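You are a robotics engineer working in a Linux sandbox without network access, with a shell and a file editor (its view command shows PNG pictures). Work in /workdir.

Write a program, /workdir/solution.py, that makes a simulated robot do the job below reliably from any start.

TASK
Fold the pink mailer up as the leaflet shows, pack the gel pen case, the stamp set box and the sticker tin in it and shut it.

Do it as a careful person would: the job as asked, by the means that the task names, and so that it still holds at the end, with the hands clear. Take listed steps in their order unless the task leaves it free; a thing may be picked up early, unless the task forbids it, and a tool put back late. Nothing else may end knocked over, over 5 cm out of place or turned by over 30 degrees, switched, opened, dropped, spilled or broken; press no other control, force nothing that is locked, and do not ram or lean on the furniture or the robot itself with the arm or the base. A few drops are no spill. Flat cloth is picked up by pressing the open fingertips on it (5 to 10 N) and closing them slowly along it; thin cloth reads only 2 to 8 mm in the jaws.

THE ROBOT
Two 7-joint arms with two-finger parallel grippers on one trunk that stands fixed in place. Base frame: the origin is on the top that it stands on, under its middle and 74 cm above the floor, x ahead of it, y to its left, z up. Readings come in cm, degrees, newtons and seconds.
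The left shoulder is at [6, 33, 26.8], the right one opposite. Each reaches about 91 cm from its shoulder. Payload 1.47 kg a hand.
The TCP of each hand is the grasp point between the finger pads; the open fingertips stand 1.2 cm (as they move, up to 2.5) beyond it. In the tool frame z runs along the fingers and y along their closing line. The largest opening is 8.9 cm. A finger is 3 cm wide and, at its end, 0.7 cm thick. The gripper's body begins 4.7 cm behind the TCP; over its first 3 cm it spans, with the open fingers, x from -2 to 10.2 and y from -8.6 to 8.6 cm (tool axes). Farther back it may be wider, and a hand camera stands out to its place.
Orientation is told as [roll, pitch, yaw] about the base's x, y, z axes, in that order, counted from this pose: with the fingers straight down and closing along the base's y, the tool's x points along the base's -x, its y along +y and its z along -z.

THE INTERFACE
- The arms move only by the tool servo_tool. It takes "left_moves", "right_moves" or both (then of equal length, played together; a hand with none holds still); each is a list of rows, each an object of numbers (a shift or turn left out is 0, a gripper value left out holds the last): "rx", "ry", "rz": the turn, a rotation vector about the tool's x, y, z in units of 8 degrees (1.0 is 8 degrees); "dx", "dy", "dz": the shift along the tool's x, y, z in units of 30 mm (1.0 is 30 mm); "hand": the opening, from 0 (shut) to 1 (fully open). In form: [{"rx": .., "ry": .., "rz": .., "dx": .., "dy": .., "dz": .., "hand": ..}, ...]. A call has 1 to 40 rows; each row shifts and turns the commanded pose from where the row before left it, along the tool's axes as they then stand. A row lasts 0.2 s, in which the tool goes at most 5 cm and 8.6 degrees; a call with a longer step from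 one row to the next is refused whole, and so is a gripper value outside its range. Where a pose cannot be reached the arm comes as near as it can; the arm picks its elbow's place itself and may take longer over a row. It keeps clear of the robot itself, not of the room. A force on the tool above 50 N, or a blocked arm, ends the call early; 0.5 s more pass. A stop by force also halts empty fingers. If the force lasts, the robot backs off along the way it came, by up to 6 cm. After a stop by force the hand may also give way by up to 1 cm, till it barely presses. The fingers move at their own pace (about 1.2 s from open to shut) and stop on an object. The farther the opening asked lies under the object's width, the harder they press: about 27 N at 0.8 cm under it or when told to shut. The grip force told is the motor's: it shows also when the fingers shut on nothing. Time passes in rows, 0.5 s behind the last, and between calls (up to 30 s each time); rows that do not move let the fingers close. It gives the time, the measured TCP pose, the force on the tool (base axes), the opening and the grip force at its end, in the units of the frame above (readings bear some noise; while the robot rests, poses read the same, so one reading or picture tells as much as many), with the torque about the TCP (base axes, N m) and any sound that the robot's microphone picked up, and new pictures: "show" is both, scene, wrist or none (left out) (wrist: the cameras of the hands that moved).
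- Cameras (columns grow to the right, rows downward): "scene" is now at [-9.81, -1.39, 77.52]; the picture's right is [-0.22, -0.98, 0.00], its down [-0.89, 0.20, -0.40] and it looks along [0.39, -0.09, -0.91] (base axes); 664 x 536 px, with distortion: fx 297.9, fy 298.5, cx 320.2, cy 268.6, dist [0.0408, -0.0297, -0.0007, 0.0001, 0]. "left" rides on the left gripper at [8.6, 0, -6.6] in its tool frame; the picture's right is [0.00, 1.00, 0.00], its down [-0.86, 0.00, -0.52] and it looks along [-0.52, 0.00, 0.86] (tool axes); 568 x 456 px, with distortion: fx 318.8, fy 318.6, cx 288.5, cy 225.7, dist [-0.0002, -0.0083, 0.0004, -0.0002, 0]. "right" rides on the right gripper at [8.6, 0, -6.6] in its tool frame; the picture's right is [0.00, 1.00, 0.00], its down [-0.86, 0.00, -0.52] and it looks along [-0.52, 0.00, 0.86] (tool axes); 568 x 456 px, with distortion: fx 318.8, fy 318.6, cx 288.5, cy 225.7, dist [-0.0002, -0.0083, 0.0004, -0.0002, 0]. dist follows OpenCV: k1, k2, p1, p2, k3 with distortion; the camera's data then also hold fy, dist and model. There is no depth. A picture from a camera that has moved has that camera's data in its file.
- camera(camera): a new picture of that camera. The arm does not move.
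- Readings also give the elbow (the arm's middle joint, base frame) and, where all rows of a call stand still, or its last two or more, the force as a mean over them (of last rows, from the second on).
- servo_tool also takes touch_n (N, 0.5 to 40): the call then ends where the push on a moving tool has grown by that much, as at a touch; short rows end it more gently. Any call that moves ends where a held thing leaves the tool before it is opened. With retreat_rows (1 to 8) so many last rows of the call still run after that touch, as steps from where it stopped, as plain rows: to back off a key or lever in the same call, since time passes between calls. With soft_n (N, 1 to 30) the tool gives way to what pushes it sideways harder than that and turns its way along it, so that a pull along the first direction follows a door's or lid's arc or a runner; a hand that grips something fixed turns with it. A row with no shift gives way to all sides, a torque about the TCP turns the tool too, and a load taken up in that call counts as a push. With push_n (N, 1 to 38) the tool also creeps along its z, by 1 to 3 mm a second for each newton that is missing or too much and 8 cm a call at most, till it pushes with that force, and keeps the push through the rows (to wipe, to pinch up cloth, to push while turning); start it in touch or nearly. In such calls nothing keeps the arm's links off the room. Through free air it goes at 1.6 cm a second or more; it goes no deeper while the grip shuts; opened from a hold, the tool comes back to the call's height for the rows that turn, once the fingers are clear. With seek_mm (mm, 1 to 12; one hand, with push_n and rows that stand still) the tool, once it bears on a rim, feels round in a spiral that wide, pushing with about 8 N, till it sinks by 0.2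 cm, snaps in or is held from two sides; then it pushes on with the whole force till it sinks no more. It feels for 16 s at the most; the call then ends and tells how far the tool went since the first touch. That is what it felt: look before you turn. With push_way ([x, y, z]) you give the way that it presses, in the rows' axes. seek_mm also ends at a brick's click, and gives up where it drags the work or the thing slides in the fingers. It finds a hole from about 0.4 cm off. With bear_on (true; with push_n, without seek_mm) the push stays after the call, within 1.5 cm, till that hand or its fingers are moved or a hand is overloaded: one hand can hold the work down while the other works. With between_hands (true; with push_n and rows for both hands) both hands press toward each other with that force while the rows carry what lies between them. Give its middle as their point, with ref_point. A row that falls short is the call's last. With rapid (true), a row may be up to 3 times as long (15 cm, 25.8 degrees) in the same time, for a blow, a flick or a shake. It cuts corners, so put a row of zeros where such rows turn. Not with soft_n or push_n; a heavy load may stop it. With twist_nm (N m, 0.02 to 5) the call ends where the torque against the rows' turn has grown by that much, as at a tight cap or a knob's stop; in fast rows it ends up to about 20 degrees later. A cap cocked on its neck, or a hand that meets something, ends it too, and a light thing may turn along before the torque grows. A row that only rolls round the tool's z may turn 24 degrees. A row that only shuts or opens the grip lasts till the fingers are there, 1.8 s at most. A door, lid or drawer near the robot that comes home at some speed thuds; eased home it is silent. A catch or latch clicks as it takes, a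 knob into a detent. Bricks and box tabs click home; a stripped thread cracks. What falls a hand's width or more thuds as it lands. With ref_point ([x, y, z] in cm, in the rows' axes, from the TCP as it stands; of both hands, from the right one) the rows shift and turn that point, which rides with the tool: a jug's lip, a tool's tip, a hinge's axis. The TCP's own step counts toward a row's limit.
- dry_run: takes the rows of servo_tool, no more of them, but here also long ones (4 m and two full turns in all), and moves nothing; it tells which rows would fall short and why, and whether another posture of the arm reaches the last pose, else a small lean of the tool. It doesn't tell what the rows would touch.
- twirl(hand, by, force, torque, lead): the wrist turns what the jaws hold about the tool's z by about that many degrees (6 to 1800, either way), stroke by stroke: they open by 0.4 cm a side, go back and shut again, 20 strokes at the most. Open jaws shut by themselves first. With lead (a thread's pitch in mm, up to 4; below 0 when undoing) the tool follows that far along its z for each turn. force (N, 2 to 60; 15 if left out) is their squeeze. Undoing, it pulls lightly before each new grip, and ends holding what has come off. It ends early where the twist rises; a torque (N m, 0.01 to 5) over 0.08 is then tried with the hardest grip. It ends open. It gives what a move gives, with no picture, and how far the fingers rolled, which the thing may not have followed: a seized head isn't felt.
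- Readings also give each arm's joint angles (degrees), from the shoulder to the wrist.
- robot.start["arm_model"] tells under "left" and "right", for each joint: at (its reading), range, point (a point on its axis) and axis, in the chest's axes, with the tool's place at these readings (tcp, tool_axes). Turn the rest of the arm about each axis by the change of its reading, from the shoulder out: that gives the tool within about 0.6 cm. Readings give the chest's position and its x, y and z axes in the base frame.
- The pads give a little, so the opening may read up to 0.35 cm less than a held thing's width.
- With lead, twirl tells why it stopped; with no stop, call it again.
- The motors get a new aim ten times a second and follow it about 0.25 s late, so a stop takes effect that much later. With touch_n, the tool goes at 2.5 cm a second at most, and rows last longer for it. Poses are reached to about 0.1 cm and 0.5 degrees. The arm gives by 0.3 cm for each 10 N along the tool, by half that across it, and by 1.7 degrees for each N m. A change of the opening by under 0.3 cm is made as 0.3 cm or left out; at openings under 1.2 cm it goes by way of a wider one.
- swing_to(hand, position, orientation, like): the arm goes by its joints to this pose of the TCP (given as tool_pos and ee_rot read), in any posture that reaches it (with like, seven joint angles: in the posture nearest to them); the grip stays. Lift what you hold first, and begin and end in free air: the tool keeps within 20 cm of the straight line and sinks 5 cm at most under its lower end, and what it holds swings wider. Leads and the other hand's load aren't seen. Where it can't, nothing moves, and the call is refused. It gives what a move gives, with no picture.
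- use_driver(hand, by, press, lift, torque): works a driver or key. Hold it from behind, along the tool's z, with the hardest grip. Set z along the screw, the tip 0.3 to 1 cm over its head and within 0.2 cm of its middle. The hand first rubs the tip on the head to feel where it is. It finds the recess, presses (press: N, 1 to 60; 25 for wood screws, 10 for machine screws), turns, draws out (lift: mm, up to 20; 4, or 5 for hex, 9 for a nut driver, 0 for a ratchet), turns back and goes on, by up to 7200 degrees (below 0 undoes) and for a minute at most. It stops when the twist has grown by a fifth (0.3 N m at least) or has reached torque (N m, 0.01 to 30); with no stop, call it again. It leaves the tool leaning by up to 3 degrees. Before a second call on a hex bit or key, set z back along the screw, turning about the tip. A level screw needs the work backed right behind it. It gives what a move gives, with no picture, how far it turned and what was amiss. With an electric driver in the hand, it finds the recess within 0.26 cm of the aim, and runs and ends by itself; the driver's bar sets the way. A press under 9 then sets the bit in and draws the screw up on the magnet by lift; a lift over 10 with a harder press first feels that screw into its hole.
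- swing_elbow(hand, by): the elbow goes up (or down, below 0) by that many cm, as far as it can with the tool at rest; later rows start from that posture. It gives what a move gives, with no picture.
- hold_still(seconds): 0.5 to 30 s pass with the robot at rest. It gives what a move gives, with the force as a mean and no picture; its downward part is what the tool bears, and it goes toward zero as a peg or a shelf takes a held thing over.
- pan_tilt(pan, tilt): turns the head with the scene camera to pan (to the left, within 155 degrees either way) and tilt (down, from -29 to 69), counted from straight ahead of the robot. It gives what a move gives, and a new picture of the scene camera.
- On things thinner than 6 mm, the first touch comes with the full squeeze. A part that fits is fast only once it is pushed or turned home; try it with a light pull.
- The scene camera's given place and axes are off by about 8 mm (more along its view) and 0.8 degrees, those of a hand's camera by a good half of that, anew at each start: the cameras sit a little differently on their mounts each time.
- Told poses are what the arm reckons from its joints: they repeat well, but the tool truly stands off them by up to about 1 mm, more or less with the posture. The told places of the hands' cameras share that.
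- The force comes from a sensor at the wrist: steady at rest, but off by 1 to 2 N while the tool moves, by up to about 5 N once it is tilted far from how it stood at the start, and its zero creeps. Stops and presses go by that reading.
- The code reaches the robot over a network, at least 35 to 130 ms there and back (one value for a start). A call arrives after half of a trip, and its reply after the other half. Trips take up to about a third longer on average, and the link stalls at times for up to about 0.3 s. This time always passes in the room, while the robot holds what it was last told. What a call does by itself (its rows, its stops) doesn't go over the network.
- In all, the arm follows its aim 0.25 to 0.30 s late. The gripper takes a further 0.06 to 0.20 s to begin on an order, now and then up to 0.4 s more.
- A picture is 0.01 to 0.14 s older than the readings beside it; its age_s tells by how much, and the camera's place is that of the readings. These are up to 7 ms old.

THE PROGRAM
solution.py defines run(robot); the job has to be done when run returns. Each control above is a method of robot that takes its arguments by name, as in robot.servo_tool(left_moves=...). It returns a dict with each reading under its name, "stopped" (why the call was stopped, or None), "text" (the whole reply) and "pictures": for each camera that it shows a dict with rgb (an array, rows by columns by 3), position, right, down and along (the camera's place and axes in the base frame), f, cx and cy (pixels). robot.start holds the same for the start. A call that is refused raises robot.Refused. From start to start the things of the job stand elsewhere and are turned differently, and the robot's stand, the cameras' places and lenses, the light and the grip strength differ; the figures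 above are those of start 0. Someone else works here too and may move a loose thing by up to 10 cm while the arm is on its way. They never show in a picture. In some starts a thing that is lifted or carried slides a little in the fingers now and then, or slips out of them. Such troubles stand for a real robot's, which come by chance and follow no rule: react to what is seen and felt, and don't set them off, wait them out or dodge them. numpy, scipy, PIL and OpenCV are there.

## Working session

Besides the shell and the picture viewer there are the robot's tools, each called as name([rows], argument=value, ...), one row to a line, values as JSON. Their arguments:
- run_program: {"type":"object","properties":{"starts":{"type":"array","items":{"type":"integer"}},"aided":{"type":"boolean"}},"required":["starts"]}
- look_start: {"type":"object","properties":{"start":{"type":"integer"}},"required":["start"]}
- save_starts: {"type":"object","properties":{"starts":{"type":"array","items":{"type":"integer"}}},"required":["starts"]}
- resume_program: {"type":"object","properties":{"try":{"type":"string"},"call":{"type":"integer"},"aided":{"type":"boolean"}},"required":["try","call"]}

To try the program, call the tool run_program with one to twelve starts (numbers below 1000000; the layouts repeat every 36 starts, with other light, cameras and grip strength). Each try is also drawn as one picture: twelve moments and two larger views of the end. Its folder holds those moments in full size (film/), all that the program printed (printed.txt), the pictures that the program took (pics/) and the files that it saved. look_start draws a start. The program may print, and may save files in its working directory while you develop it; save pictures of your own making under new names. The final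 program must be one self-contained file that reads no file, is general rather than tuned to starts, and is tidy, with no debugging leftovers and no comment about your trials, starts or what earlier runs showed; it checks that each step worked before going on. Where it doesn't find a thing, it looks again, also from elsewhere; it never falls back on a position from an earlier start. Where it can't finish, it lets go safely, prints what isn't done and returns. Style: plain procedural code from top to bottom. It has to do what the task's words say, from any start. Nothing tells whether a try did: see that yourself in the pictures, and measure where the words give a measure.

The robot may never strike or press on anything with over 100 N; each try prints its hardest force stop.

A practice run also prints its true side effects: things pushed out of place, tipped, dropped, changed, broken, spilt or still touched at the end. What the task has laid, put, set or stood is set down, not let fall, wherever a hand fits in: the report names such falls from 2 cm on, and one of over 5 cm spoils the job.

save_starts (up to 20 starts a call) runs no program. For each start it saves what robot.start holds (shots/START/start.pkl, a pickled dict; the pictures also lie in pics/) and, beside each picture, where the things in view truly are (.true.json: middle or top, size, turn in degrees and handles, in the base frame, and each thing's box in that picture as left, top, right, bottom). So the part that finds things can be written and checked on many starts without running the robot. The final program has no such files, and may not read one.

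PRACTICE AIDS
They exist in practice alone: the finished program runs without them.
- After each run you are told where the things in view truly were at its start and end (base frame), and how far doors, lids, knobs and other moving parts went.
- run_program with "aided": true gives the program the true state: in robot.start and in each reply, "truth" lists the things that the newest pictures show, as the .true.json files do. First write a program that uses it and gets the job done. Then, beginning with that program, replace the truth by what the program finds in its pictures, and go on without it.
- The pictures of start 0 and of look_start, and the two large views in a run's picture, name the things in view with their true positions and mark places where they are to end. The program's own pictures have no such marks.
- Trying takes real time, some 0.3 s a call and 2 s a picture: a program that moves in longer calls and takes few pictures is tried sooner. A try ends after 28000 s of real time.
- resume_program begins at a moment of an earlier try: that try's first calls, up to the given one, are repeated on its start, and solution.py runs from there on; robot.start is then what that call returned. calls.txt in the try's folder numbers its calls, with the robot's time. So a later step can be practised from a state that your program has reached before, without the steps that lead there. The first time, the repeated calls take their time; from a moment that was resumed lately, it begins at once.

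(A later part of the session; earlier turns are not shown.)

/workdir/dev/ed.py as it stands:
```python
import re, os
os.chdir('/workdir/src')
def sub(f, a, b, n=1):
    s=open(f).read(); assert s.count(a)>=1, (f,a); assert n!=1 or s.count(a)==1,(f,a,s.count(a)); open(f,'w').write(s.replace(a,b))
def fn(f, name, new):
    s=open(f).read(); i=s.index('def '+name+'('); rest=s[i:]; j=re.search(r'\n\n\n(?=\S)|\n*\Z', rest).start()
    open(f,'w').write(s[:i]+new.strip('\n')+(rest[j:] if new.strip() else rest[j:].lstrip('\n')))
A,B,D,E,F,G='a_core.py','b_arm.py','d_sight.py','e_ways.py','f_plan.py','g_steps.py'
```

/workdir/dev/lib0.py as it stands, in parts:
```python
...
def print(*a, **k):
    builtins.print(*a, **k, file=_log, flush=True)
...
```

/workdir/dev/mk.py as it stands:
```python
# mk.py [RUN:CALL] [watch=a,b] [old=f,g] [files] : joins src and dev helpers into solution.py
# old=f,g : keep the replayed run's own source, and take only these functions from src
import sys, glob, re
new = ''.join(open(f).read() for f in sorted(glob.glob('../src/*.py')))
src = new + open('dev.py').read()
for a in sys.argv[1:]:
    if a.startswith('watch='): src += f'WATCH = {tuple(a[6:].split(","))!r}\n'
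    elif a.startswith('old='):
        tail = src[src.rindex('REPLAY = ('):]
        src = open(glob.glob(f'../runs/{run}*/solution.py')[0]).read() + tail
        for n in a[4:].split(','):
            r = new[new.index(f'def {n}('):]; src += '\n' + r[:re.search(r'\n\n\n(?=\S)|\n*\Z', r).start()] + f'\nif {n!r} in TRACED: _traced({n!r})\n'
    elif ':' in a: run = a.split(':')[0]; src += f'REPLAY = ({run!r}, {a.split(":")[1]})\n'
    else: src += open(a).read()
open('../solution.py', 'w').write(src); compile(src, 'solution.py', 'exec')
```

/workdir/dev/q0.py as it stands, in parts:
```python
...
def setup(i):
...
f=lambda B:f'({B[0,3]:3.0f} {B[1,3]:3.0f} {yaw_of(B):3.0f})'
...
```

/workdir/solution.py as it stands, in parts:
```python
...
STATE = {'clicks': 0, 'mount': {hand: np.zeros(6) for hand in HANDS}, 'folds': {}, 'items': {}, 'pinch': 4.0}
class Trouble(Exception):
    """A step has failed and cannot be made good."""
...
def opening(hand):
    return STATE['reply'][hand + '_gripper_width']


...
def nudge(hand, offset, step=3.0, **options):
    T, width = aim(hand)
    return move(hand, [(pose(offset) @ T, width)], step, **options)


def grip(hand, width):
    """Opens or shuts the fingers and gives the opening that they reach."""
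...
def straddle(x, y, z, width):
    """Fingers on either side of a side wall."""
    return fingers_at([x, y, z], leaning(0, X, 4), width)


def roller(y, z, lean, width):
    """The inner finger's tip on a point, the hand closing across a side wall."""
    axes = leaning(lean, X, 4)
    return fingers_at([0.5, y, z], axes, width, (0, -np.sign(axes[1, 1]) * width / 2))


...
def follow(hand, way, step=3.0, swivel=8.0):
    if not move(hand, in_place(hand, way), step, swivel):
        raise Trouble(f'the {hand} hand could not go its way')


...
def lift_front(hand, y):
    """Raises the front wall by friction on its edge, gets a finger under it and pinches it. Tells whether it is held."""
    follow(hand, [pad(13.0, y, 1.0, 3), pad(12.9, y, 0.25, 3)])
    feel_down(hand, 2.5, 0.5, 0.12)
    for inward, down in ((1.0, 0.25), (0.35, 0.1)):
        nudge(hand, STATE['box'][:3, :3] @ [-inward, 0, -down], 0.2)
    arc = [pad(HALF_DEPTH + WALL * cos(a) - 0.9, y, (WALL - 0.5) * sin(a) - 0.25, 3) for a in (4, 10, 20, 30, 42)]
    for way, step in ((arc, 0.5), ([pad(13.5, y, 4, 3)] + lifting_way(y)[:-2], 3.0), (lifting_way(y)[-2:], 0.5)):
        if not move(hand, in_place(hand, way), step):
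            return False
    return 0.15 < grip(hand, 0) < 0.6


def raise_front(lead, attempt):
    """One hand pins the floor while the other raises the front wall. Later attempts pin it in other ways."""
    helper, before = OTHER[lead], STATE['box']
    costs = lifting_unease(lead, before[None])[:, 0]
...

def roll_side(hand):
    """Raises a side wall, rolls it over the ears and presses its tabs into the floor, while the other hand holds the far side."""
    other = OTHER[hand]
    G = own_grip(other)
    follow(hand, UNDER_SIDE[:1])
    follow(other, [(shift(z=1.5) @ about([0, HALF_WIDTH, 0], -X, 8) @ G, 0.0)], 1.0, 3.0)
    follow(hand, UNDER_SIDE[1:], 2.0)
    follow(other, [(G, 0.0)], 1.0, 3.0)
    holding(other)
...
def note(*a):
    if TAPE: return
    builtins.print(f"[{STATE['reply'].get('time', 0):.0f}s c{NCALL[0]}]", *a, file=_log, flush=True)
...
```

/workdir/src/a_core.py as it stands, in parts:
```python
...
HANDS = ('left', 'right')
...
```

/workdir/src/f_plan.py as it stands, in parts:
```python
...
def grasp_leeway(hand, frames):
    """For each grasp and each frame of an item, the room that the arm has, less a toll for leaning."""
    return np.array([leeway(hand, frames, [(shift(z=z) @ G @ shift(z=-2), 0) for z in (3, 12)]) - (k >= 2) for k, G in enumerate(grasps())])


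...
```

```bash
cd /workdir/dev; cat ../runs/089*/log.txt | cut -c1-220 | tail -32
```

```text
[290s c158]   L(0.3 15.2 10.32 w4.1 F -1 0 -1) R(0.3 -9.3 2.40 w1.0 F -0 -1 -0) (0.1 -0.0 z0.3 y-1 t1) back=87.3 front=86.9 li=6 lo=68 lt=6 ri=96 rt=85
[291s c160]   L(0.3 12.4 10.74 w5.0 F -1 0 -0) R(0.3 -9.3 2.41 w1.0 F -0 -1 -0) (0.1 -0.0 z0.3 y-1 t1) li=5 lo=83 lt=6 ri=96 rt=85
[293s c162]   L(0.3 10.7 9.63 w5.0 F -0 1 0) R(0.3 -9.3 2.40 w1.0 F -0 -1 -0) (0.1 -0.0 z0.2 y-1 t0) li=7 lo=90 lt=9 ri=96 rt=85
[295s c164]   L(0.3 9.3 9.08 w4.8 F 0 1 2) R(0.3 -9.3 2.39 w1.0 F -1 -2 1) (0.1 -0.0 z0.2 y-1 t0) li=14 lo=90 lt=27 ri=96 rt=85
[296s c166]   L(0.4 8.5 8.26 w4.7 F -0 1 1) R(0.3 -9.2 2.39 w1.0 F -0 -1 1) (0.1 -0.0 z0.2 y-1 t0) li=13 lo=90 lt=49 ri=96 rt=85
[297s c168]   L(0.4 8.5 6.86 w4.5 F -1 -1 2) R(0.4 -9.2 2.39 w1.0 F 0 1 0) (0.1 0.1 z0.2 y-1 t0) li=11 lo=88 lt=80 ri=96 rt=85
[298s c170]   L(0.4 8.4 6.09 w4.5 F -1 -0 2) R(0.4 -9.2 2.39 w1.0 F 0 1 0) (0.1 0.1 z0.2 y-1 t0) li=10 lo=89 lt=98 ri=96 rt=85
[299s c172]   L(0.5 8.1 4.58 w4.0 F -0 -0 3) R(0.3 -9.2 2.36 w1.0 F -1 1 1) (0.1 -0.0 z0.2 y-1 t0) li=32 lo=89 lt=98 ri=96 rt=85
[300s c174]   L(0.5 8.0 2.62 w3.5 F -1 0 3) R(0.4 -9.3 2.38 w1.0 F -0 -0 1) (0.2 0.0 z0.2 y-1 t0) front=86.9 li=50 lo=89 lt=98 ri=96 rt=85
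[302s c176]   L(0.5 8.1 2.27 w3.2 F -1 2 4) R(0.3 -9.3 2.37 w1.0 F -0 -2 1) (0.1 -0.0 z0.2 y-1 t0) front=86.9 li=56 lo=90 lt=98 ri=96 rt=85
[304s c177] stopped: stopped in row 1 (left hand): the held thing left the tool; the commanded pose is now the measured one
[304s c179]   L(0.6 8.2 1.35 w2.9 F -1 0 6) R(0.3 -9.3 2.33 w1.0 F 1 0 -0) (0.1 -0.0 z0.2 y-1 t0) front=86.9 li=62 lo=90 lt=99 ri=96 rt=85
[304s c180]   L(0.6 8.2 1.35 w2.9 F -1 0 6) R(0.3 -9.3 2.33 w1.0 F 1 0 -0) (0.1 -0.0 z0.2 y-1 t0) front=86.9 li=62 lo=90 lt=99 ri=96 rt=85
[306s c182]   L(0.6 8.3 1.30 w2.8 F -0 -1 4) R(0.3 -9.3 2.33 w1.0 F -1 1 1) (0.1 -0.0 z0.2 y-1 t0) front=86.9 lbe=89 lfe=89 li=64 lo=89 lt=98 ri=96 rt=85
[307s c184]   L(0.6 8.4 1.31 w2.7 F -1 -2 4) R(0.3 -9.3 2.34 w1.0 F -1 2 0) (0.1 -0.0 z0.2 y-1 t0) front=86.9 lbe=89 lfe=89 li=68 lo=89 lt=95 ri=96 rt=85
[309s c186]   L(0.6 8.5 1.32 w2.4 F -0 -2 5) R(0.3 -9.3 2.34 w1.0 F -0 2 0) (0.1 -0.0 z0.2 y-1 t0) front=86.9 lbe=89 lfe=89 li=78 lo=89 lt=88 ri=96 rt=85
[310s c188]   L(0.6 8.6 1.34 w2.2 F -1 -2 4) R(0.3 -9.3 2.34 w1.0 F 0 2 0) (0.1 -0.0 z0.2 y-1 t0) front=87.0 lbe=89 lfe=89 li=85 lo=89 lt=83 ri=96 rt=85
[312s c190]   L(0.6 8.9 1.35 w1.6 F 0 -2 4) R(0.3 -9.3 2.34 w1.0 F -0 2 0) (0.1 -0.0 z0.2 y-1 t0) front=87.0 li=100 lo=89 lt=73 ri=96 rt=85
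[313s c192]   L(0.6 9.0 1.33 w1.4 F 0 -2 4) R(0.3 -9.3 2.33 w1.0 F -1 2 0) (0.1 -0.0 z0.2 y-1 t0) front=87.0 li=105 lo=90 lt=70 ri=96 rt=85
[315s c193] side left width 0.94 clicks 0
[316s c195]   L(0.6 9.2 1.33 w0.9 F -4 3 11) R(0.4 -9.4 2.35 w1.0 F 0 -2 0) (0.1 -0.1 z0.2 y-1 t0) front=87.0 li=110 lo=90 lt=70 ri=96 rt=85
[320s c198]   L(0.5 9.4 8.88 w3.0 F -1 0 -1) R(0.3 -9.3 2.34 w1.0 F -0 -0 1) (0.2 -0.1 z0.2 y-1 t0) li=101 lo=90 lt=78 ri=96 rt=85
[321s c200]   L(0.6 9.3 8.75 w0.0 F -0 -0 -0) R(0.3 -9.3 2.34 w1.0 F -0 -0 0) (0.2 -0.1 z0.2 y-1 t0) li=101 lo=90 lt=78 ri=96 rt=85
[323s c203]   L(0.6 9.3 7.70 w0.0 F -1 -0 0) R(0.3 -9.3 2.34 w1.0 F -0 -0 1) (0.2 -0.1 z0.2 y-1 t0) li=101 lo=90 lt=78 ri=96 rt=85
[324s c205]   L(0.6 9.2 7.15 w0.0 F -1 -0 3) R(0.3 -9.3 2.34 w1.0 F -0 -0 0) (0.2 -0.1 z0.2 y-1 t0) li=98 lo=90 lt=81 ri=96 rt=85
[325s c207]   L(0.6 9.2 7.11 w0.0 F -3 2 10) R(0.3 -9.4 2.35 w1.0 F 2 -1 -1) (0.2 -0.1 z0.2 y-1 t0) li=98 lo=90 lt=81 ri=96 rt=85
[326s c209]   L(0.7 9.1 7.03 w0.0 F -6 4 16) R(0.3 -9.4 2.34 w1.0 F 2 -1 -1) (0.2 -0.1 z0.2 y-1 t0) li=94 lo=90 lt=85 ri=96 rt=85
[327s c211]   L(0.7 9.1 7.01 w0.0 F -7 6 19) R(0.4 -9.4 2.38 w1.0 F 1 -1 -1) (0.2 -0.1 z0.2 y-1 t0) li=92 lo=90 lt=88 ri=96 rt=85
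[328s c213]   L(0.7 9.1 7.00 w0.0 F -8 7 21) R(0.4 -9.4 2.38 w1.0 F 2 -2 -1) (0.2 -0.2 z0.2 y-1 t0) li=91 lo=90 lt=89 ri=96 rt=85
[330s c215]   L(0.6 9.3 8.98 w0.0 F -1 -1 -0) R(0.3 -9.3 2.40 w1.0 F -0 0 0) (0.1 -0.0 z0.2 y-1 t0) li=91 lo=90 lt=88 ri=96 rt=85
[330s c215]   clicks 2
[330s c215] TROUBLE stop here
```

```bash
cd /workdir/dev; cat > /tmp/e.py <<'E'
exec(open('/workdir/dev/ed.py').read())
sub(G,"""        grip(hand, 0)
        note('side', hand, 'width', opening(hand), 'clicks', STATE['clicks'] - clicks)
        nudge(hand, -0.3 * Z)
        grip(hand, 3)
        follow(hand, [straddle(0.5, 9.25, 9, 3), straddle(0.5, 9.2, 8.7, 0)])
""","""        for _ in range(PUMPS):
            if grip(hand, 0) < 1.2:
                break
            note('  again', opening(hand))
            grip(hand, opening(hand) + 0.3)
        note('side', hand, 'width', opening(hand), 'clicks', STATE['clicks'] - clicks)
        jammed = opening(hand) > 1.2
        nudge(hand, -0.3 * Z)
        grip(hand, 3)
        follow(hand, [straddle(0.5, 9.25, 9, 3)])
        if jammed:
            continue
        follow(hand, [straddle(0.5, 9.2, 8.7, 0)])
""")
E
python3 /tmp/e.py; cat > x8.py <<'E'
PUMPS = 1
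_rs = roll_side
def roll_side(hand):
    live = not TAPE
    if live: _rs(hand); raise Trouble('stop here')
    else:
        _old(hand)
SIDE_OVER = SIDE_OVER[:7] + [roller(9.8 - width, 2.3, 0, width) for width in np.arange(3.1, 1.2, -0.3)] + [roller(8.75, 2.3, 0, 1.0)]
E
python3 - <<'E'
import re
s=open('/workdir/runs/086_start16/solution.py').read(); r=s[s.index('def roll_side('):]; r=r[:re.search(r'\n\n\n(?=\S)',r).start()]
open('/workdir/dev/x8.py','a').write(r.replace('def roll_side','def _old')+'\n')
E
python3 mk.py 086_start16:140 watch=roll_side x8.py
```

```text
(no output)
```

resume_program(try="086_start16", call=139, aided=true)

```text
start 16: the program ran to its end; ended at 364 s after 121 calls; force stops 0; side effects: none; picture: runs/090_start16/film.png
truly, at the start (base frame, cm): pink mailer middle [28.4, -55.3, 0.2], turned 82.0 degrees; gel pen case middle [26.4, -6.5, 1.4], turned -4.0 degrees; pink mailer inside top [28.0, -55.2, 0.3], turned 82.0 degrees; stamp set box middle [25.8, -14.9, 1.5], turned -4.0 degrees; sticker tin middle [25.1, -23.4, 1.4], turned -4.0 degrees; pink mailer front wall middle [37.4, -56.5, 0.2], turned to 0.0 degrees (shut 90.0, open 0.0); pink mailer right front ear middle [38.8, -44.8, 0.2], turned to -0.0 degrees (shut 90.0, open 0.0); pink mailer right outer wall middle [30.1, -42.4, 0.2], turned to -0.0 degrees (shut 90.0, open 0.0); order board middle [25.8, -14.9, 0.3], turned -4.0 degrees; pink mailer right wall top middle [30.6, -38.8, 0.2], turned to 0.0 degrees (shut 90.0, open 0.0); pink mailer left front ear middle [35.7, -68.2, 0.2], turned to -0.0 degrees (shut 90.0, open 0.0); pink mailer right inner wall middle [31.1, -35.2, 0.2], turned to 0.0 degrees (shut 90.0, open 0.0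); pink mailer left outer wall middle [26.6, -68.1, 0.2], turned to -0.0 degrees (shut 90.0, open 0.0); burnisher middle [41.5, 19.0, 1.2], turned 94.0 degrees; pink mailer left wall top middle [26.1, -71.8, 0.2], turned to 0.0 degrees (shut 90.0, open 0.0); pink mailer left inner wall middle [25.6, -75.3, 0.2], turned to 0.0 degrees (shut 90.0, open 0.0)
truly, at the end (base frame, cm): pink mailer middle [43.5, -30.6, 0.2], turned 82.0 degrees; gel pen case middle [26.4, -6.5, 1.4], turned -4.0 degrees; pink mailer inside top [43.1, -30.6, 0.3], turned 82.0 degrees; stamp set box middle [25.8, -14.9, 1.5], turned -4.0 degrees; sticker tin middle [25.1, -23.4, 1.4], turned -4.0 degrees; pink mailer right lid wing middle [37.4, -18.7, 12.2], turned to 1.2 degrees (shut 90.0, open 0.0); pink mailer left lid wing middle [34.4, -40.4, 12.1], turned to -0.1 degrees (shut 90.0, open 0.0); pink mailer tuck flap middle [33.1, -29.2, 20.2], turned to -0.0 degrees (shut 90.0, open 0.0); pink mailer lid middle [35.9, -29.6, 12.1], turned to -18.0 degrees (shut 90.0, open 0.0); pink mailer right wall top middle [44.8, -21.4, 6.8], turned to 93.1 degrees (shut 90.0, open 0.0); pink mailer left wall top middle [42.2, -39.8, 6.9], turned to 83.8 degrees (shut 90.0, open 0.0); pink mailer left inner wall middle [42.3, -39.4, 3.6], turned to 95.6 degrees (shut 90.0, open 0.0); pink mailer right inner wall middle [44.7, -21.8, 3.5], turned to 86.3 degrees (shut 90.0, open 0.0); pink mailer right outer wall middle [44.8, -21.1, 3.5], turned to 89.6 degrees (shut 90.0, open 0.0); pink mailer left outer wall middle [42.2, -40.1, 3.5], turned to 89.6 degrees (shut 90.0, open 0.0); pink mailer right front ear middle [48.0, -21.9, 3.4], turned to 89.5 degrees (shut 90.0, open 0.0)
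truly, parts that move: pink mailer front wall turns from 90 (shut) to 0 (open) degrees: 0 at the start, 0 to 88.9 on the way, 88.9 at the end; pink mailer right front ear turns from 90 (shut) to 0 (open) degrees: -0 at the start, -0 to 90.1 on the way, 89.5 at the end; pink mailer right outer wall turns from 90 (shut) to 0 (open) degrees: -0 at the start, -0 to 90.4 on the way, 89.6 at the end; pink mailer right wall top turns from 90 (shut) to 0 (open) degrees: 0 at the start, 0 to 98.1 on the way, 93.1 at the end; pink mailer left front ear turns from 90 (shut) to 0 (open) degrees: -0 at the start, -0 to 89.9 on the way, 89.5 at the end; pink mailer right inner wall turns from 90 (shut) to 0 (open) degrees: 0 at the start, 0 to 108.8 on the way, 86.3 at the end; pink mailer left outer wall turns from 90 (shut) to 0 (open) degrees: -0 at the start, -0 to 90.3 on the way, 89.6 at the end; pink mailer left wall top turns from 90 (shut) to 0 (open) degrees: 0 at the start, 0 to 84.9 on the way, 83.8 at the end
Not done: folding the mailer, packing it, shutting it; stop here.
```

```bash
cd /workdir/dev; cat ../runs/090*/log.txt | cut -c1-190 | sed 's/ri=96 rt=85//; s/ R(.*F [-0-9 ]*) (/ (/' | tail -42
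```

```text
[304s c180]   L(0.5 8.4 2.49 w2.6 F -1 2 1) (0.2 -0.1 z0.2 y-1 t0) front=86.9 li=61 lo=89 lt=98 
[305s c182]   L(0.5 8.5 2.53 w2.4 F -0 1 0) (0.2 0.0 z0.2 y-1 t0) front=86.9 lbe=89 lfe=89 li=64 lo=89 lt=98 
[306s c184]   L(0.5 8.6 2.54 w2.4 F -2 -0 -0) (0.2 0.0 z0.2 y-1 t0) front=86.9 lbe=89 lfe=89 li=66 lo=89 lt=96 
[308s c186]   L(0.5 8.7 2.55 w2.2 F -3 -2 1) (0.2 0.0 z0.2 y-1 t0) front=86.9 lbe=89 lfe=89 li=74 lo=89 lt=91 
[309s c188]   L(0.5 8.8 2.64 w2.0 F -2 -2 1) (0.2 0.0 z0.2 y-1 t0) front=86.9 lbe=89 lfe=89 li=80 lo=89 lt=86 
[310s c190]   L(0.5 8.8 2.64 w2.0 F -2 -3 1) (0.2 0.1 z0.2 y-1 t0) front=86.9 lbe=89 lfe=89 li=82 lo=89 lt=85 
[311s c191]   again 1.99
[313s c192] side left width 2.3 clicks 0
[314s c194]   L(0.5 8.9 2.41 w2.3 F -1 -3 2) (0.2 0.0 z0.2 y-1 t0) front=86.9 lbe=89 lfe=89 li=83 lo=89 lt=84 
[316s c197]   L(0.5 9.0 9.27 w3.0 F -1 -0 -0) (0.2 0.0 z0.2 y-1 t1) lbe=89 lfe=89 li=47 lo=50 lt=58 
[319s c199]   L(0.2 16.0 11.48 w7.1 F -0 -1 -0) (0.2 0.0 z0.2 y-1 t0) back=87.5 front=87.0 li=47 lt=58 
[321s c201]   L(0.2 16.0 6.07 w7.1 F -1 -1 -0) (0.2 0.0 z0.2 y-1 t0) front=87.0 lbe=89 lfe=89 li=47 lo=50 lt=58 
[322s c203]   L(0.3 12.1 6.04 w7.1 F -1 -0 -0) (0.2 0.0 z0.2 y-1 t0) lbe=89 lfe=89 li=47 lo=50 lt=58 
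[324s c205]   L(0.3 9.8 7.10 w7.1 F -1 -0 0) (0.2 0.0 z0.2 y-1 t0) lbe=89 lfe=89 li=47 lo=61 lt=57 
[325s c207]   L(0.3 8.3 7.54 w7.1 F -1 0 0) (0.2 0.0 z0.2 y-1 t0) lbe=89 lfe=89 li=47 lo=79 lt=57 
[326s c209]   L(0.3 8.4 6.98 w5.2 F -1 0 -1) (0.2 0.0 z0.4 y-1 t1) lbe=89 lfe=89 li=47 lo=81 lt=57 
[328s c211]   L(0.5 8.4 6.45 w4.5 F -1 0 -0) (0.2 0.0 z0.3 y-1 t1) lbe=89 lfe=89 li=47 lo=81 lt=58 
[329s c213]   L(0.4 8.5 6.03 w4.5 F -1 -0 -0) (0.2 0.0 z0.3 y-1 t1) lbe=89 lfe=89 li=53 lo=81 lt=67 
[330s c215]   L(0.4 8.2 4.44 w3.8 F -1 -0 0) (0.2 0.0 z0.2 y-1 t0) lbe=89 lfe=89 li=63 lo=87 lt=74 
[331s c217]   L(0.5 8.0 2.50 w3.5 F -0 0 2) (0.2 0.0 z0.2 y-1 t0) front=87.0 lbe=89 lfe=89 li=65 lo=89 lt=86 
[333s c219]   L(0.5 8.1 2.16 w3.2 F -0 1 2) (0.2 0.0 z0.2 y-1 t0) front=87.0 li=68 lo=90 lt=87 
[334s c221]   L(0.5 8.3 1.21 w2.9 F 0 2 3) (0.2 0.0 z0.2 y-1 t0) front=87.0 li=70 lo=90 lt=92 
[336s c223]   L(0.5 8.4 1.19 w2.7 F -0 2 2) (0.2 -0.1 z0.2 y-1 t0) front=87.0 li=72 lo=89 lt=92 
[337s c225]   L(0.5 8.4 1.20 w2.5 F -0 2 2) (0.2 0.0 z0.2 y-1 t0) front=87.1 li=77 lo=89 lt=88 
[338s c227]   L(0.5 8.6 1.20 w2.3 F -1 1 1) (0.2 0.0 z0.2 y-1 t0) front=87.1 lbe=89 lfe=89 li=82 lo=89 lt=85 
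[340s c229]   L(0.5 8.7 1.22 w2.0 F -2 2 2) (0.1 -0.0 z0.2 y-1 t0) front=87.1 lbe=89 lfe=89 li=91 lo=89 lt=79 
[341s c231]   L(0.5 8.9 1.23 w1.7 F -2 1 2) (0.2 0.0 z0.2 y-1 t0) front=87.1 li=100 lo=89 lt=73 
[342s c233]   L(0.5 9.0 1.24 w1.4 F -2 1 3) (0.2 0.0 z0.2 y-1 t0) front=87.1 li=105 lo=90 lt=70 
[344s c234] side left width 0.97 clicks 0
[345s c236]   L(0.6 9.2 1.22 w1.0 F -3 5 8) (0.2 -0.1 z0.2 y-1 t0) front=87.1 li=109 lo=90 lt=71 
[348s c239]   L(0.5 9.0 9.23 w3.0 F -0 -1 0) (0.2 0.0 z0.2 y-1 t0) li=101 lo=90 lt=78 
[349s c241]   L(0.5 9.0 8.90 w0.0 F -0 -1 -0) (0.2 0.0 z0.2 y-1 t0) li=101 lo=90 lt=78 
[351s c244]   L(0.5 9.0 7.86 w0.0 F -0 -1 -0) (0.2 0.0 z0.2 y-1 t0) li=100 lo=90 lt=79 
[352s c246]   L(0.5 9.0 7.16 w0.0 F -0 -1 2) (0.2 0.0 z0.2 y-1 t0) li=99 lo=90 lt=80 
[353s c248]   L(0.5 8.9 7.12 w0.0 F -3 0 8) (0.2 0.0 z0.2 y-1 t0) li=99 lo=90 lt=80 
[354s c250]   L(0.6 8.8 7.04 w0.0 F -6 4 16) (0.2 0.0 z0.2 y-1 t0) li=93 lo=90 lt=88 
[355s c252]   L(0.7 8.8 6.96 w0.0 F -8 6 23) (0.3 -0.1 z0.2 y-1 t0) li=86 lo=90 lt=94 
[356s c254]   L(0.7 8.7 6.94 w0.0 F -10 9 28) (0.3 -0.1 z0.2 y-1 t0) li=86 lo=90 lt=94 
[357s c256]   L(0.7 8.7 6.93 w0.0 F -11 10 31) (0.3 -0.1 z0.2 y-1 t0) li=86 lo=90 lt=94 
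[359s c258]   L(0.5 9.0 9.17 w0.0 F -0 -1 0) (0.2 0.0 z0.2 y-1 t0) li=86 lo=90 lt=93 
[359s c258]   clicks 2
[359s c258] TROUBLE stop here
```

```bash
cd /workdir/dev; cat > /tmp/e.py <<'E'
exec(open('/workdir/dev/ed.py').read())
sub(G,"""        for _ in range(PUMPS):
            if grip(hand, 0) < 1.2:
                break
            note('  again', opening(hand))
            grip(hand, opening(hand) + 0.3)
        note('side', hand, 'width', opening(hand), 'clicks', STATE['clicks'] - clicks)
        jammed = opening(hand) > 1.2
""","""        jammed = grip(hand, 0) > 1.3
        note('side', hand, 'width', opening(hand), 'clicks', STATE['clicks'] - clicks)
""")
E
python3 /tmp/e.py; cat lay.py; cat q0.py; cat off.py; cat q7.py
```

```text
import json, numpy as np
def things(i):
    T={}
    for k in ['scene','left','right']:
        for t in json.load(open(f'/workdir/shots/{i}/pics/000_{k}.true.json'))['things']: T[t['name']]=t
    return T
if __name__=='__main__':
    names=set()
    for i in range(36):
        T=things(i); names|=set(T); m=T['pink mailer']
        f=lambda n:('%3.0f %3.0f %3.0f'%(*T[n]['centre'][:2],T[n]['yaw'])) if n in T else '     ?     '
        print('%2d M %3.0f %3.0f %3.0f'%(i,*m['centre'][:2],(m['yaw'])%180-90),'| B',f('order board'),'| P',f('gel pen case'),'| S',f('stamp set box'),'| T',f('sticker tin'),'|',[T[n]['size'] for n in ('gel pen case','stamp set box','sticker tin') if n in T] if i%9==0 else '')
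    print([n for n in names if 'pink mailer' not in n])
from off import *
import pickle, lay
def setup(i):
    st=pickle.load(open(f'../shots/{i}/start.pkl','rb')); STATE['reply']=st; load_arms(st); STATE['mount']['scene']=np.zeros(6)
    p=prepared(dict(st['pictures']['scene'],hand='scene',balls=np.vstack([robot_balls(h)*[1,1,1,1.25] for h in HANDS]+[[[-7,0,z,6] for z in range(0,60,4)]])))
    T=lay.things(i); m=T['pink mailer']; B=flat_pose(*m['centre'][:2],m['yaw']%180-90)
    STATE['items']={n:flat_pose(*T[n]['centre'][:2],T[n]['yaw'],BOARD) for n in ITEMS}
    map_room([p],B)
    # truth for the board, caddy
    cells=plane(MAP_CORNER,MAP_SIZE,1.0,0.0); S=STATE['items']['stamp set box']; q=apply(inverse(S),cells); mask=(abs(q[...,0])<8.3)&(abs(q[...,1])<13.3)
    STATE['room']['low']=ndimage.distance_transform_edt(~mask)-ndimage.distance_transform_edt(mask)
    mask=np.zeros_like(mask); mask[0,0]=1
    for n in ('caddy','burnisher'):
        if n in T: q=apply(inverse(flat_pose(*T[n]['centre'][:2],T[n]['yaw'])),cells); mask|=(abs(q[...,0])<T[n]['size'][0]/2+.5)&(abs(q[...,1])<T[n]['size'][1]/2+.5)
    STATE['room']['tall']=ndimage.distance_transform_edt(~mask)-ndimage.distance_transform_edt(mask)
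    return B
f=lambda B:f'({B[0,3]:3.0f} {B[1,3]:3.0f} {yaw_of(B):3.0f})'
if __name__=='__main__':
  for i in map(int,sys.argv[1:]):
    B=setup(i); t=time.time(); lead='right' if B[1,3]<0 else 'left'
    out=f'{i:2d} {f(B)} lift '+' '.join(f'{h[0]}{lifting_unease(h,B[None]).min():.0f}/{lifting_unease(h,B[None]).argmin()}' for h in (lead,OTHER[lead]))
    for lying,fn in ((FLAT,lambda F:tipping_unease(lead,F).min(0)),(WALLED,lambda F:walls_unease(lead,F)),(FORMED,lambda F:closing_unease(lead,F))):
        STATE['box']=B; path=plan_slide(lead,lying); B=path[-1] if path else B
        out+=f" | {f(B) if path else '     stay    '} p{STATE['planned'][0]:4.1f} u{fn(B[None])[0]:3.0f} c{crowding(B[None],lying)[0]:3.0f}"
    print(out,f'{time.time()-t:.0f}s',flush=True)
# offline helpers
import sys, glob, time; sys.path.insert(0,'/workdir/dev')
import numpy as np, cv2
def note(*a): print(*a)
for f in sorted(glob.glob('/workdir/src/*.py')): exec(open(f).read())
from sh import load, sheet
STATE['mount']={h:np.zeros(6) for h in HANDS}
def old(s):
    if 'balls' in s: return prepared(s)
    cam=pose(s['position'],np.column_stack([s['right'],s['down'],s['along']]))
    T,w=s['aim'][s['hand']]; b=hand_balls(w); y=33*SIDE[s['hand']]
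    balls=np.vstack([np.c_[apply(T,b[:,:3]),b[:,3]]]+[[[6,q,z,6.5] for z in range(0,30,4)] for q in(33,-33)])
    return prepared(dict(s,balls=balls))
def tr(s,n='pink mailer'):
    return next((t for t in s['truth'] if t['name']==n),None)
def tbox(s):
    m=tr(s); return flat_pose(*m['centre'][:2],m['yaw']%180-90) if m else None
def err(B,T):
    d=inverse(T)@B; return f'({d[0,3]:5.2f} {d[1,3]:5.2f} {yaw_of(d):4.1f})'
def overlay(p,B,folds,reach=0.4):
    im=p['rgb'].copy(); im[p['free']<.5]=im[p['free']<.5]//2+np.uint8([0,0,70])
    for n,T in panel_poses(folds).items():
        cv2.polylines(im,[np.clip(project(p,apply(B@T,[(x,y,.15) for x,y in PANELS[n][3]]))*16,-3e4,3e4).astype(np.int32)],True,(0,255,255),1,cv2.LINE_AA,4)
    for e in match_edges(p,B,folds,None,reach)[2]: cv2.circle(im,(int(e[0]+.5),int(e[1]+.5)),1,(255,255,0),-1)
    return im
from off import *
import pickle
def setup(run):
    S=[s for s in load(run) if s['tag'].startswith('survey')]; i=int(run.split('start')[1])%36
    P=[old(s) for s in S[:4]]; st=pickle.load(open(f'../shots/{i}/start.pkl','rb')); STATE['reply']=st; load_arms(st)
    STATE['items']={n:max((find_item(p,n,MAP_CORNER,MAP_SIZE,0.4) for p in P),key=lambda f:f[0])[1] for n in ITEMS}
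    B=fit_mailer(P,find_blank(P),{})[0]; map_room(P,B); return B
f=lambda B:f'({B[0,3]:3.0f} {B[1,3]:3.0f} {yaw_of(B):3.0f})'
if __name__=='__main__':
    setup('085_start29'); lead='right'; STATE['pinch']=0.5
    spots,F=grid_round(flat_pose(35,-41,-7)); sp=spots.reshape(-1,3)
    w=walls_unease(lead,F); c=crowding(F,WALLED)
    both = ear_way(1, 90, 3)[::6] + TO_BACK_EAR[-1:] + ear_way(-1, 80, 1.5)[::6] + [UNDER_SIDE[1], SIDE_UP[-1], SIDE_OVER[-1]]+RIGHTING_BACK[:2]
    for yaw in np.unique(sp[:,2]):
        m=np.flatnonzero(sp[:,2]==yaw); k=m[np.argmin((w+c)[m])]
        print(sp[k],round(w[k]),round(c[k]),[round(leeway('left',F[k][None],[q])[0]) for q in both],[round(leeway('right',F[k][None],sided('right',[q]))[0]) for q in both[:-2]])
```

```bash
cd /workdir/dev; cat > q10.py <<'E'
from q0 import *
for i in range(36):
    B=setup(i); s=f'{i:2d} {f(B)}'
    for n,I in STATE['items'].items():
        L={h:grasp_leeway(h,I[None])[:,0] for h in HANDS}
        s+=f' | {f(I)} '+' '.join(h[0]+f'{L[h].max():5.1f}/{L[h].argmax()}' for h in HANDS)
    print(s)
E
python3 q10.py
```

```text
 0 ( 29 -28  35) | ( 19  18  33) l  1.8/3 r  2.7/3 | ( 24  10  33) l  3.2/0 r  3.2/0 | ( 29   3  33) l  3.2/0 r  3.2/0
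 1 ( 34 -19  -6) | ( 21  23  74) l  1.7/2 r  2.7/2 | ( 30  20  74) l  3.2/0 r  3.2/0 | ( 38  18  74) l  3.2/0 r  3.2/0
 2 ( 30 -11  35) | ( 22  26  91) l  2.2/2 r  2.7/2 | ( 30  26  91) l  3.2/0 r  3.2/0 | ( 39  26  91) l  3.2/0 r  2.7/2
 3 ( 68 -44  16) | ( 47 -26 169) l  2.7/3 r  3.2/1 | ( 48 -18 169) l  2.8/0 r  3.2/0 | ( 50  -9 169) l  3.2/0 r  3.2/0
 4 ( 26 -30   4) | ( 18  19  37) l  0.2/3 r  2.6/3 | ( 24  12  37) l  3.2/0 r  3.2/0 | ( 28   5  37) l  3.2/0 r  3.2/0
 5 ( 30 -32  23) | ( 14  14  64) l  2.7/2 r  2.7/2 | ( 22  11  64) l  3.2/0 r  3.2/0 | ( 29   7  64) l  3.2/0 r  3.2/0
 6 ( 20   9  40) | ( 14  64  11) l  3.2/0 r-27.0/2 | ( 16  56  11) l  3.2/0 r-18.7/2 | ( 18  48  11) l  1.9/3 r-10.5/2
 7 ( 37 -55  14) | ( 19 -21 163) l  2.3/2 r  2.3/2 | ( 22 -13 163) l  3.2/0 r  3.2/0 | ( 24  -5 163) l  3.2/0 r  3.2/0
 8 ( 29 -22 -17) | ( 25  11 154) l  3.2/0 r  3.2/0 | ( 28  18 154) l  3.2/1 r  3.2/0 | ( 32  26 154) l  3.2/1 r  3.2/0
 9 ( 40 -24   7) | ( 18  20  -2) l  1.2/3 r  1.2/3 | ( 17  11  -2) l  3.2/0 r  3.2/0 | ( 17   3  -2) l  3.2/0 r  3.2/0
10 ( 25 -18 -34) | ( 27  19 177) l  3.2/0 r  3.2/0 | ( 28  28 177) l  1.5/1 r  3.2/1 | ( 28  36 177) l  1.5/1 r -3.7/0
11 ( 18 -16 -45) | ( 42   4 155) l  3.2/1 r  3.2/0 | ( 46  11 155) l  3.2/1 r  3.2/0 | ( 49  19 155) l  3.2/1 r  2.2/3
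12 ( 26 -23 -34) | ( 29  13 -175) l  3.2/0 r  3.2/0 | ( 28  22 -175) l  3.2/0 r  3.2/0 | ( 27  30 -175) l  0.6/0 r  1.9/1
13 ( 20 -22  -2) | ( 11  14  97) l -1.1/1 r  1.3/1 | ( 19  15  97) l  1.9/2 r  3.2/1 | ( 28  16  97) l  3.2/0 r  3.2/0
14 ( 38  20  21) | ( 16  68   9) l  3.2/0 r-30.8/2 | ( 17  60   9) l  3.2/0 r-22.5/2 | ( 18  51   9) l  2.7/3 r-14.3/2
15 ( 24 -19 -14) | ( 29  41   3) l  3.2/0 r -6.3/2 | ( 30  32   3) l  2.5/0 r -0.7/0 | ( 30  24   3) l  3.2/0 r  3.2/0
16 ( 28 -55  -8) | ( 26  -6  -4) l  3.2/0 r  3.2/0 | ( 26 -15  -4) l  3.2/0 r  3.2/0 | ( 25 -23  -4) l  3.2/0 r  2.0/3
17 ( 34 -48 -35) | ( 30  -7 -154) l  3.2/0 r  3.2/1 | ( 26   0 -154) l  3.2/0 r  3.2/0 | ( 23   8 -154) l  3.2/0 r  3.2/0
18 ( 31 -28  -1) | ( 14  11  83) l  2.5/0 r  3.2/0 | ( 23  10  83) l  3.2/0 r  3.2/0 | ( 31   9  83) l  3.2/0 r  3.2/0
19 ( 44 -57  -3) | ( 35 -27 -117) l  2.7/2 r  3.2/0 | ( 27 -23 -117) l  3.2/0 r  2.7/2 | ( 20 -19 -117) l  1.2/1 r  0.2/2
20 ( 30 -26  22) | ( 24  30  -2) l -1.1/3 r -0.1/0 | ( 23  21  -2) l  2.2/3 r  3.1/0 | ( 23  13  -2) l  3.2/0 r  3.2/0
21 ( 26 -21 -28) | (  6  17  91) l -3.0/2 r -2.4/1 | ( 14  18  91) l -0.3/2 r -0.3/2 | ( 23  18  91) l  2.7/2 r  3.2/0
22 ( 24 -16  31) | ( 26  13 -168) l  3.2/0 r  3.2/0 | ( 24  22 -168) l  2.7/2 r  3.2/0 | ( 23  30 -168) l -1.0/2 r -1.0/1
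23 ( 23 -31  32) | ( 27   7 -155) l  3.2/0 r  3.2/0 | ( 24  14 -155) l  3.2/0 r  3.2/0 | ( 20  22 -155) l  2.4/2 r  2.7/2
24 ( 28 -29  31) | ( 38   8 -112) l  3.2/0 r  3.2/1 | ( 30  11 -112) l  3.2/0 r  3.2/1 | ( 22  14 -112) l  3.2/0 r  3.2/1
25 ( 31 -20   4) | ( 15   7 123) l  3.2/1 r  3.2/0 | ( 22  11 123) l  3.2/1 r  3.2/0 | ( 29  16 123) l  3.2/1 r  3.2/0
26 ( 28 -27  39) | ( 24  16 167) l  3.2/0 r  3.2/0 | ( 26  24 167) l  1.1/1 r  3.2/1 | ( 28  32 167) l  1.0/1 r -0.0/0
27 ( 33 -27  -8) | ( 26  15 -86) l  3.2/0 r  3.2/0 | ( 17  14 -86) l  1.4/3 r  2.7/3 | (  8  13 -86) l -0.9/0 r  1.2/3
28 ( 36 -36  37) | ( 32  -6 -100) l  3.2/0 r  3.2/0 | ( 24  -5 -100) l  3.2/0 r  3.2/0 | ( 15  -3 -100) l  3.2/0 r  3.2/1
29 ( 28 -53 -14) | ( 41  -8 -77) l  3.2/0 r  3.2/0 | ( 32 -10 -77) l  3.2/0 r  3.2/0 | ( 24 -12 -77) l  3.2/0 r  3.2/0
30 ( 35 -51 -31) | ( 18 -22 -175) l -0.4/2 r -0.4/2 | ( 17 -13 -175) l  3.2/0 r  2.7/2 | ( 16  -5 -175) l  3.2/0 r  3.2/0
31 ( 34 -25 -30) | ( 27  26  12) l  2.0/3 r  3.2/0 | ( 29  18  12) l  3.2/0 r  3.2/0 | ( 31   9  12) l  3.2/0 r  3.2/0
32 ( 40 -24  -1) | ( 22  -3 -179) l  3.2/0 r  3.2/0 | ( 22   6 -179) l  3.2/0 r  3.2/0 | ( 22  14 -179) l  3.2/0 r  3.2/0
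33 ( 25 -24 -36) | ( 25  11 163) l  3.2/0 r  3.2/0 | ( 28  19 163) l  3.2/1 r  3.2/0 | ( 30  27 163) l  3.2/1 r  3.2/0
34 ( 30 -20 -25) | ( 32  32  -9) l  3.2/0 r -1.4/0 | ( 30  24  -9) l  3.2/0 r  3.2/0 | ( 29  16  -9) l  3.2/0 r  3.2/0
35 ( 25 -30  15) | ( 30  24 -26) l  3.2/0 r  3.2/0 | ( 27  16 -26) l  3.2/0 r  3.2/0 | ( 23   9 -26) l  3.2/0 r  3.2/0
```

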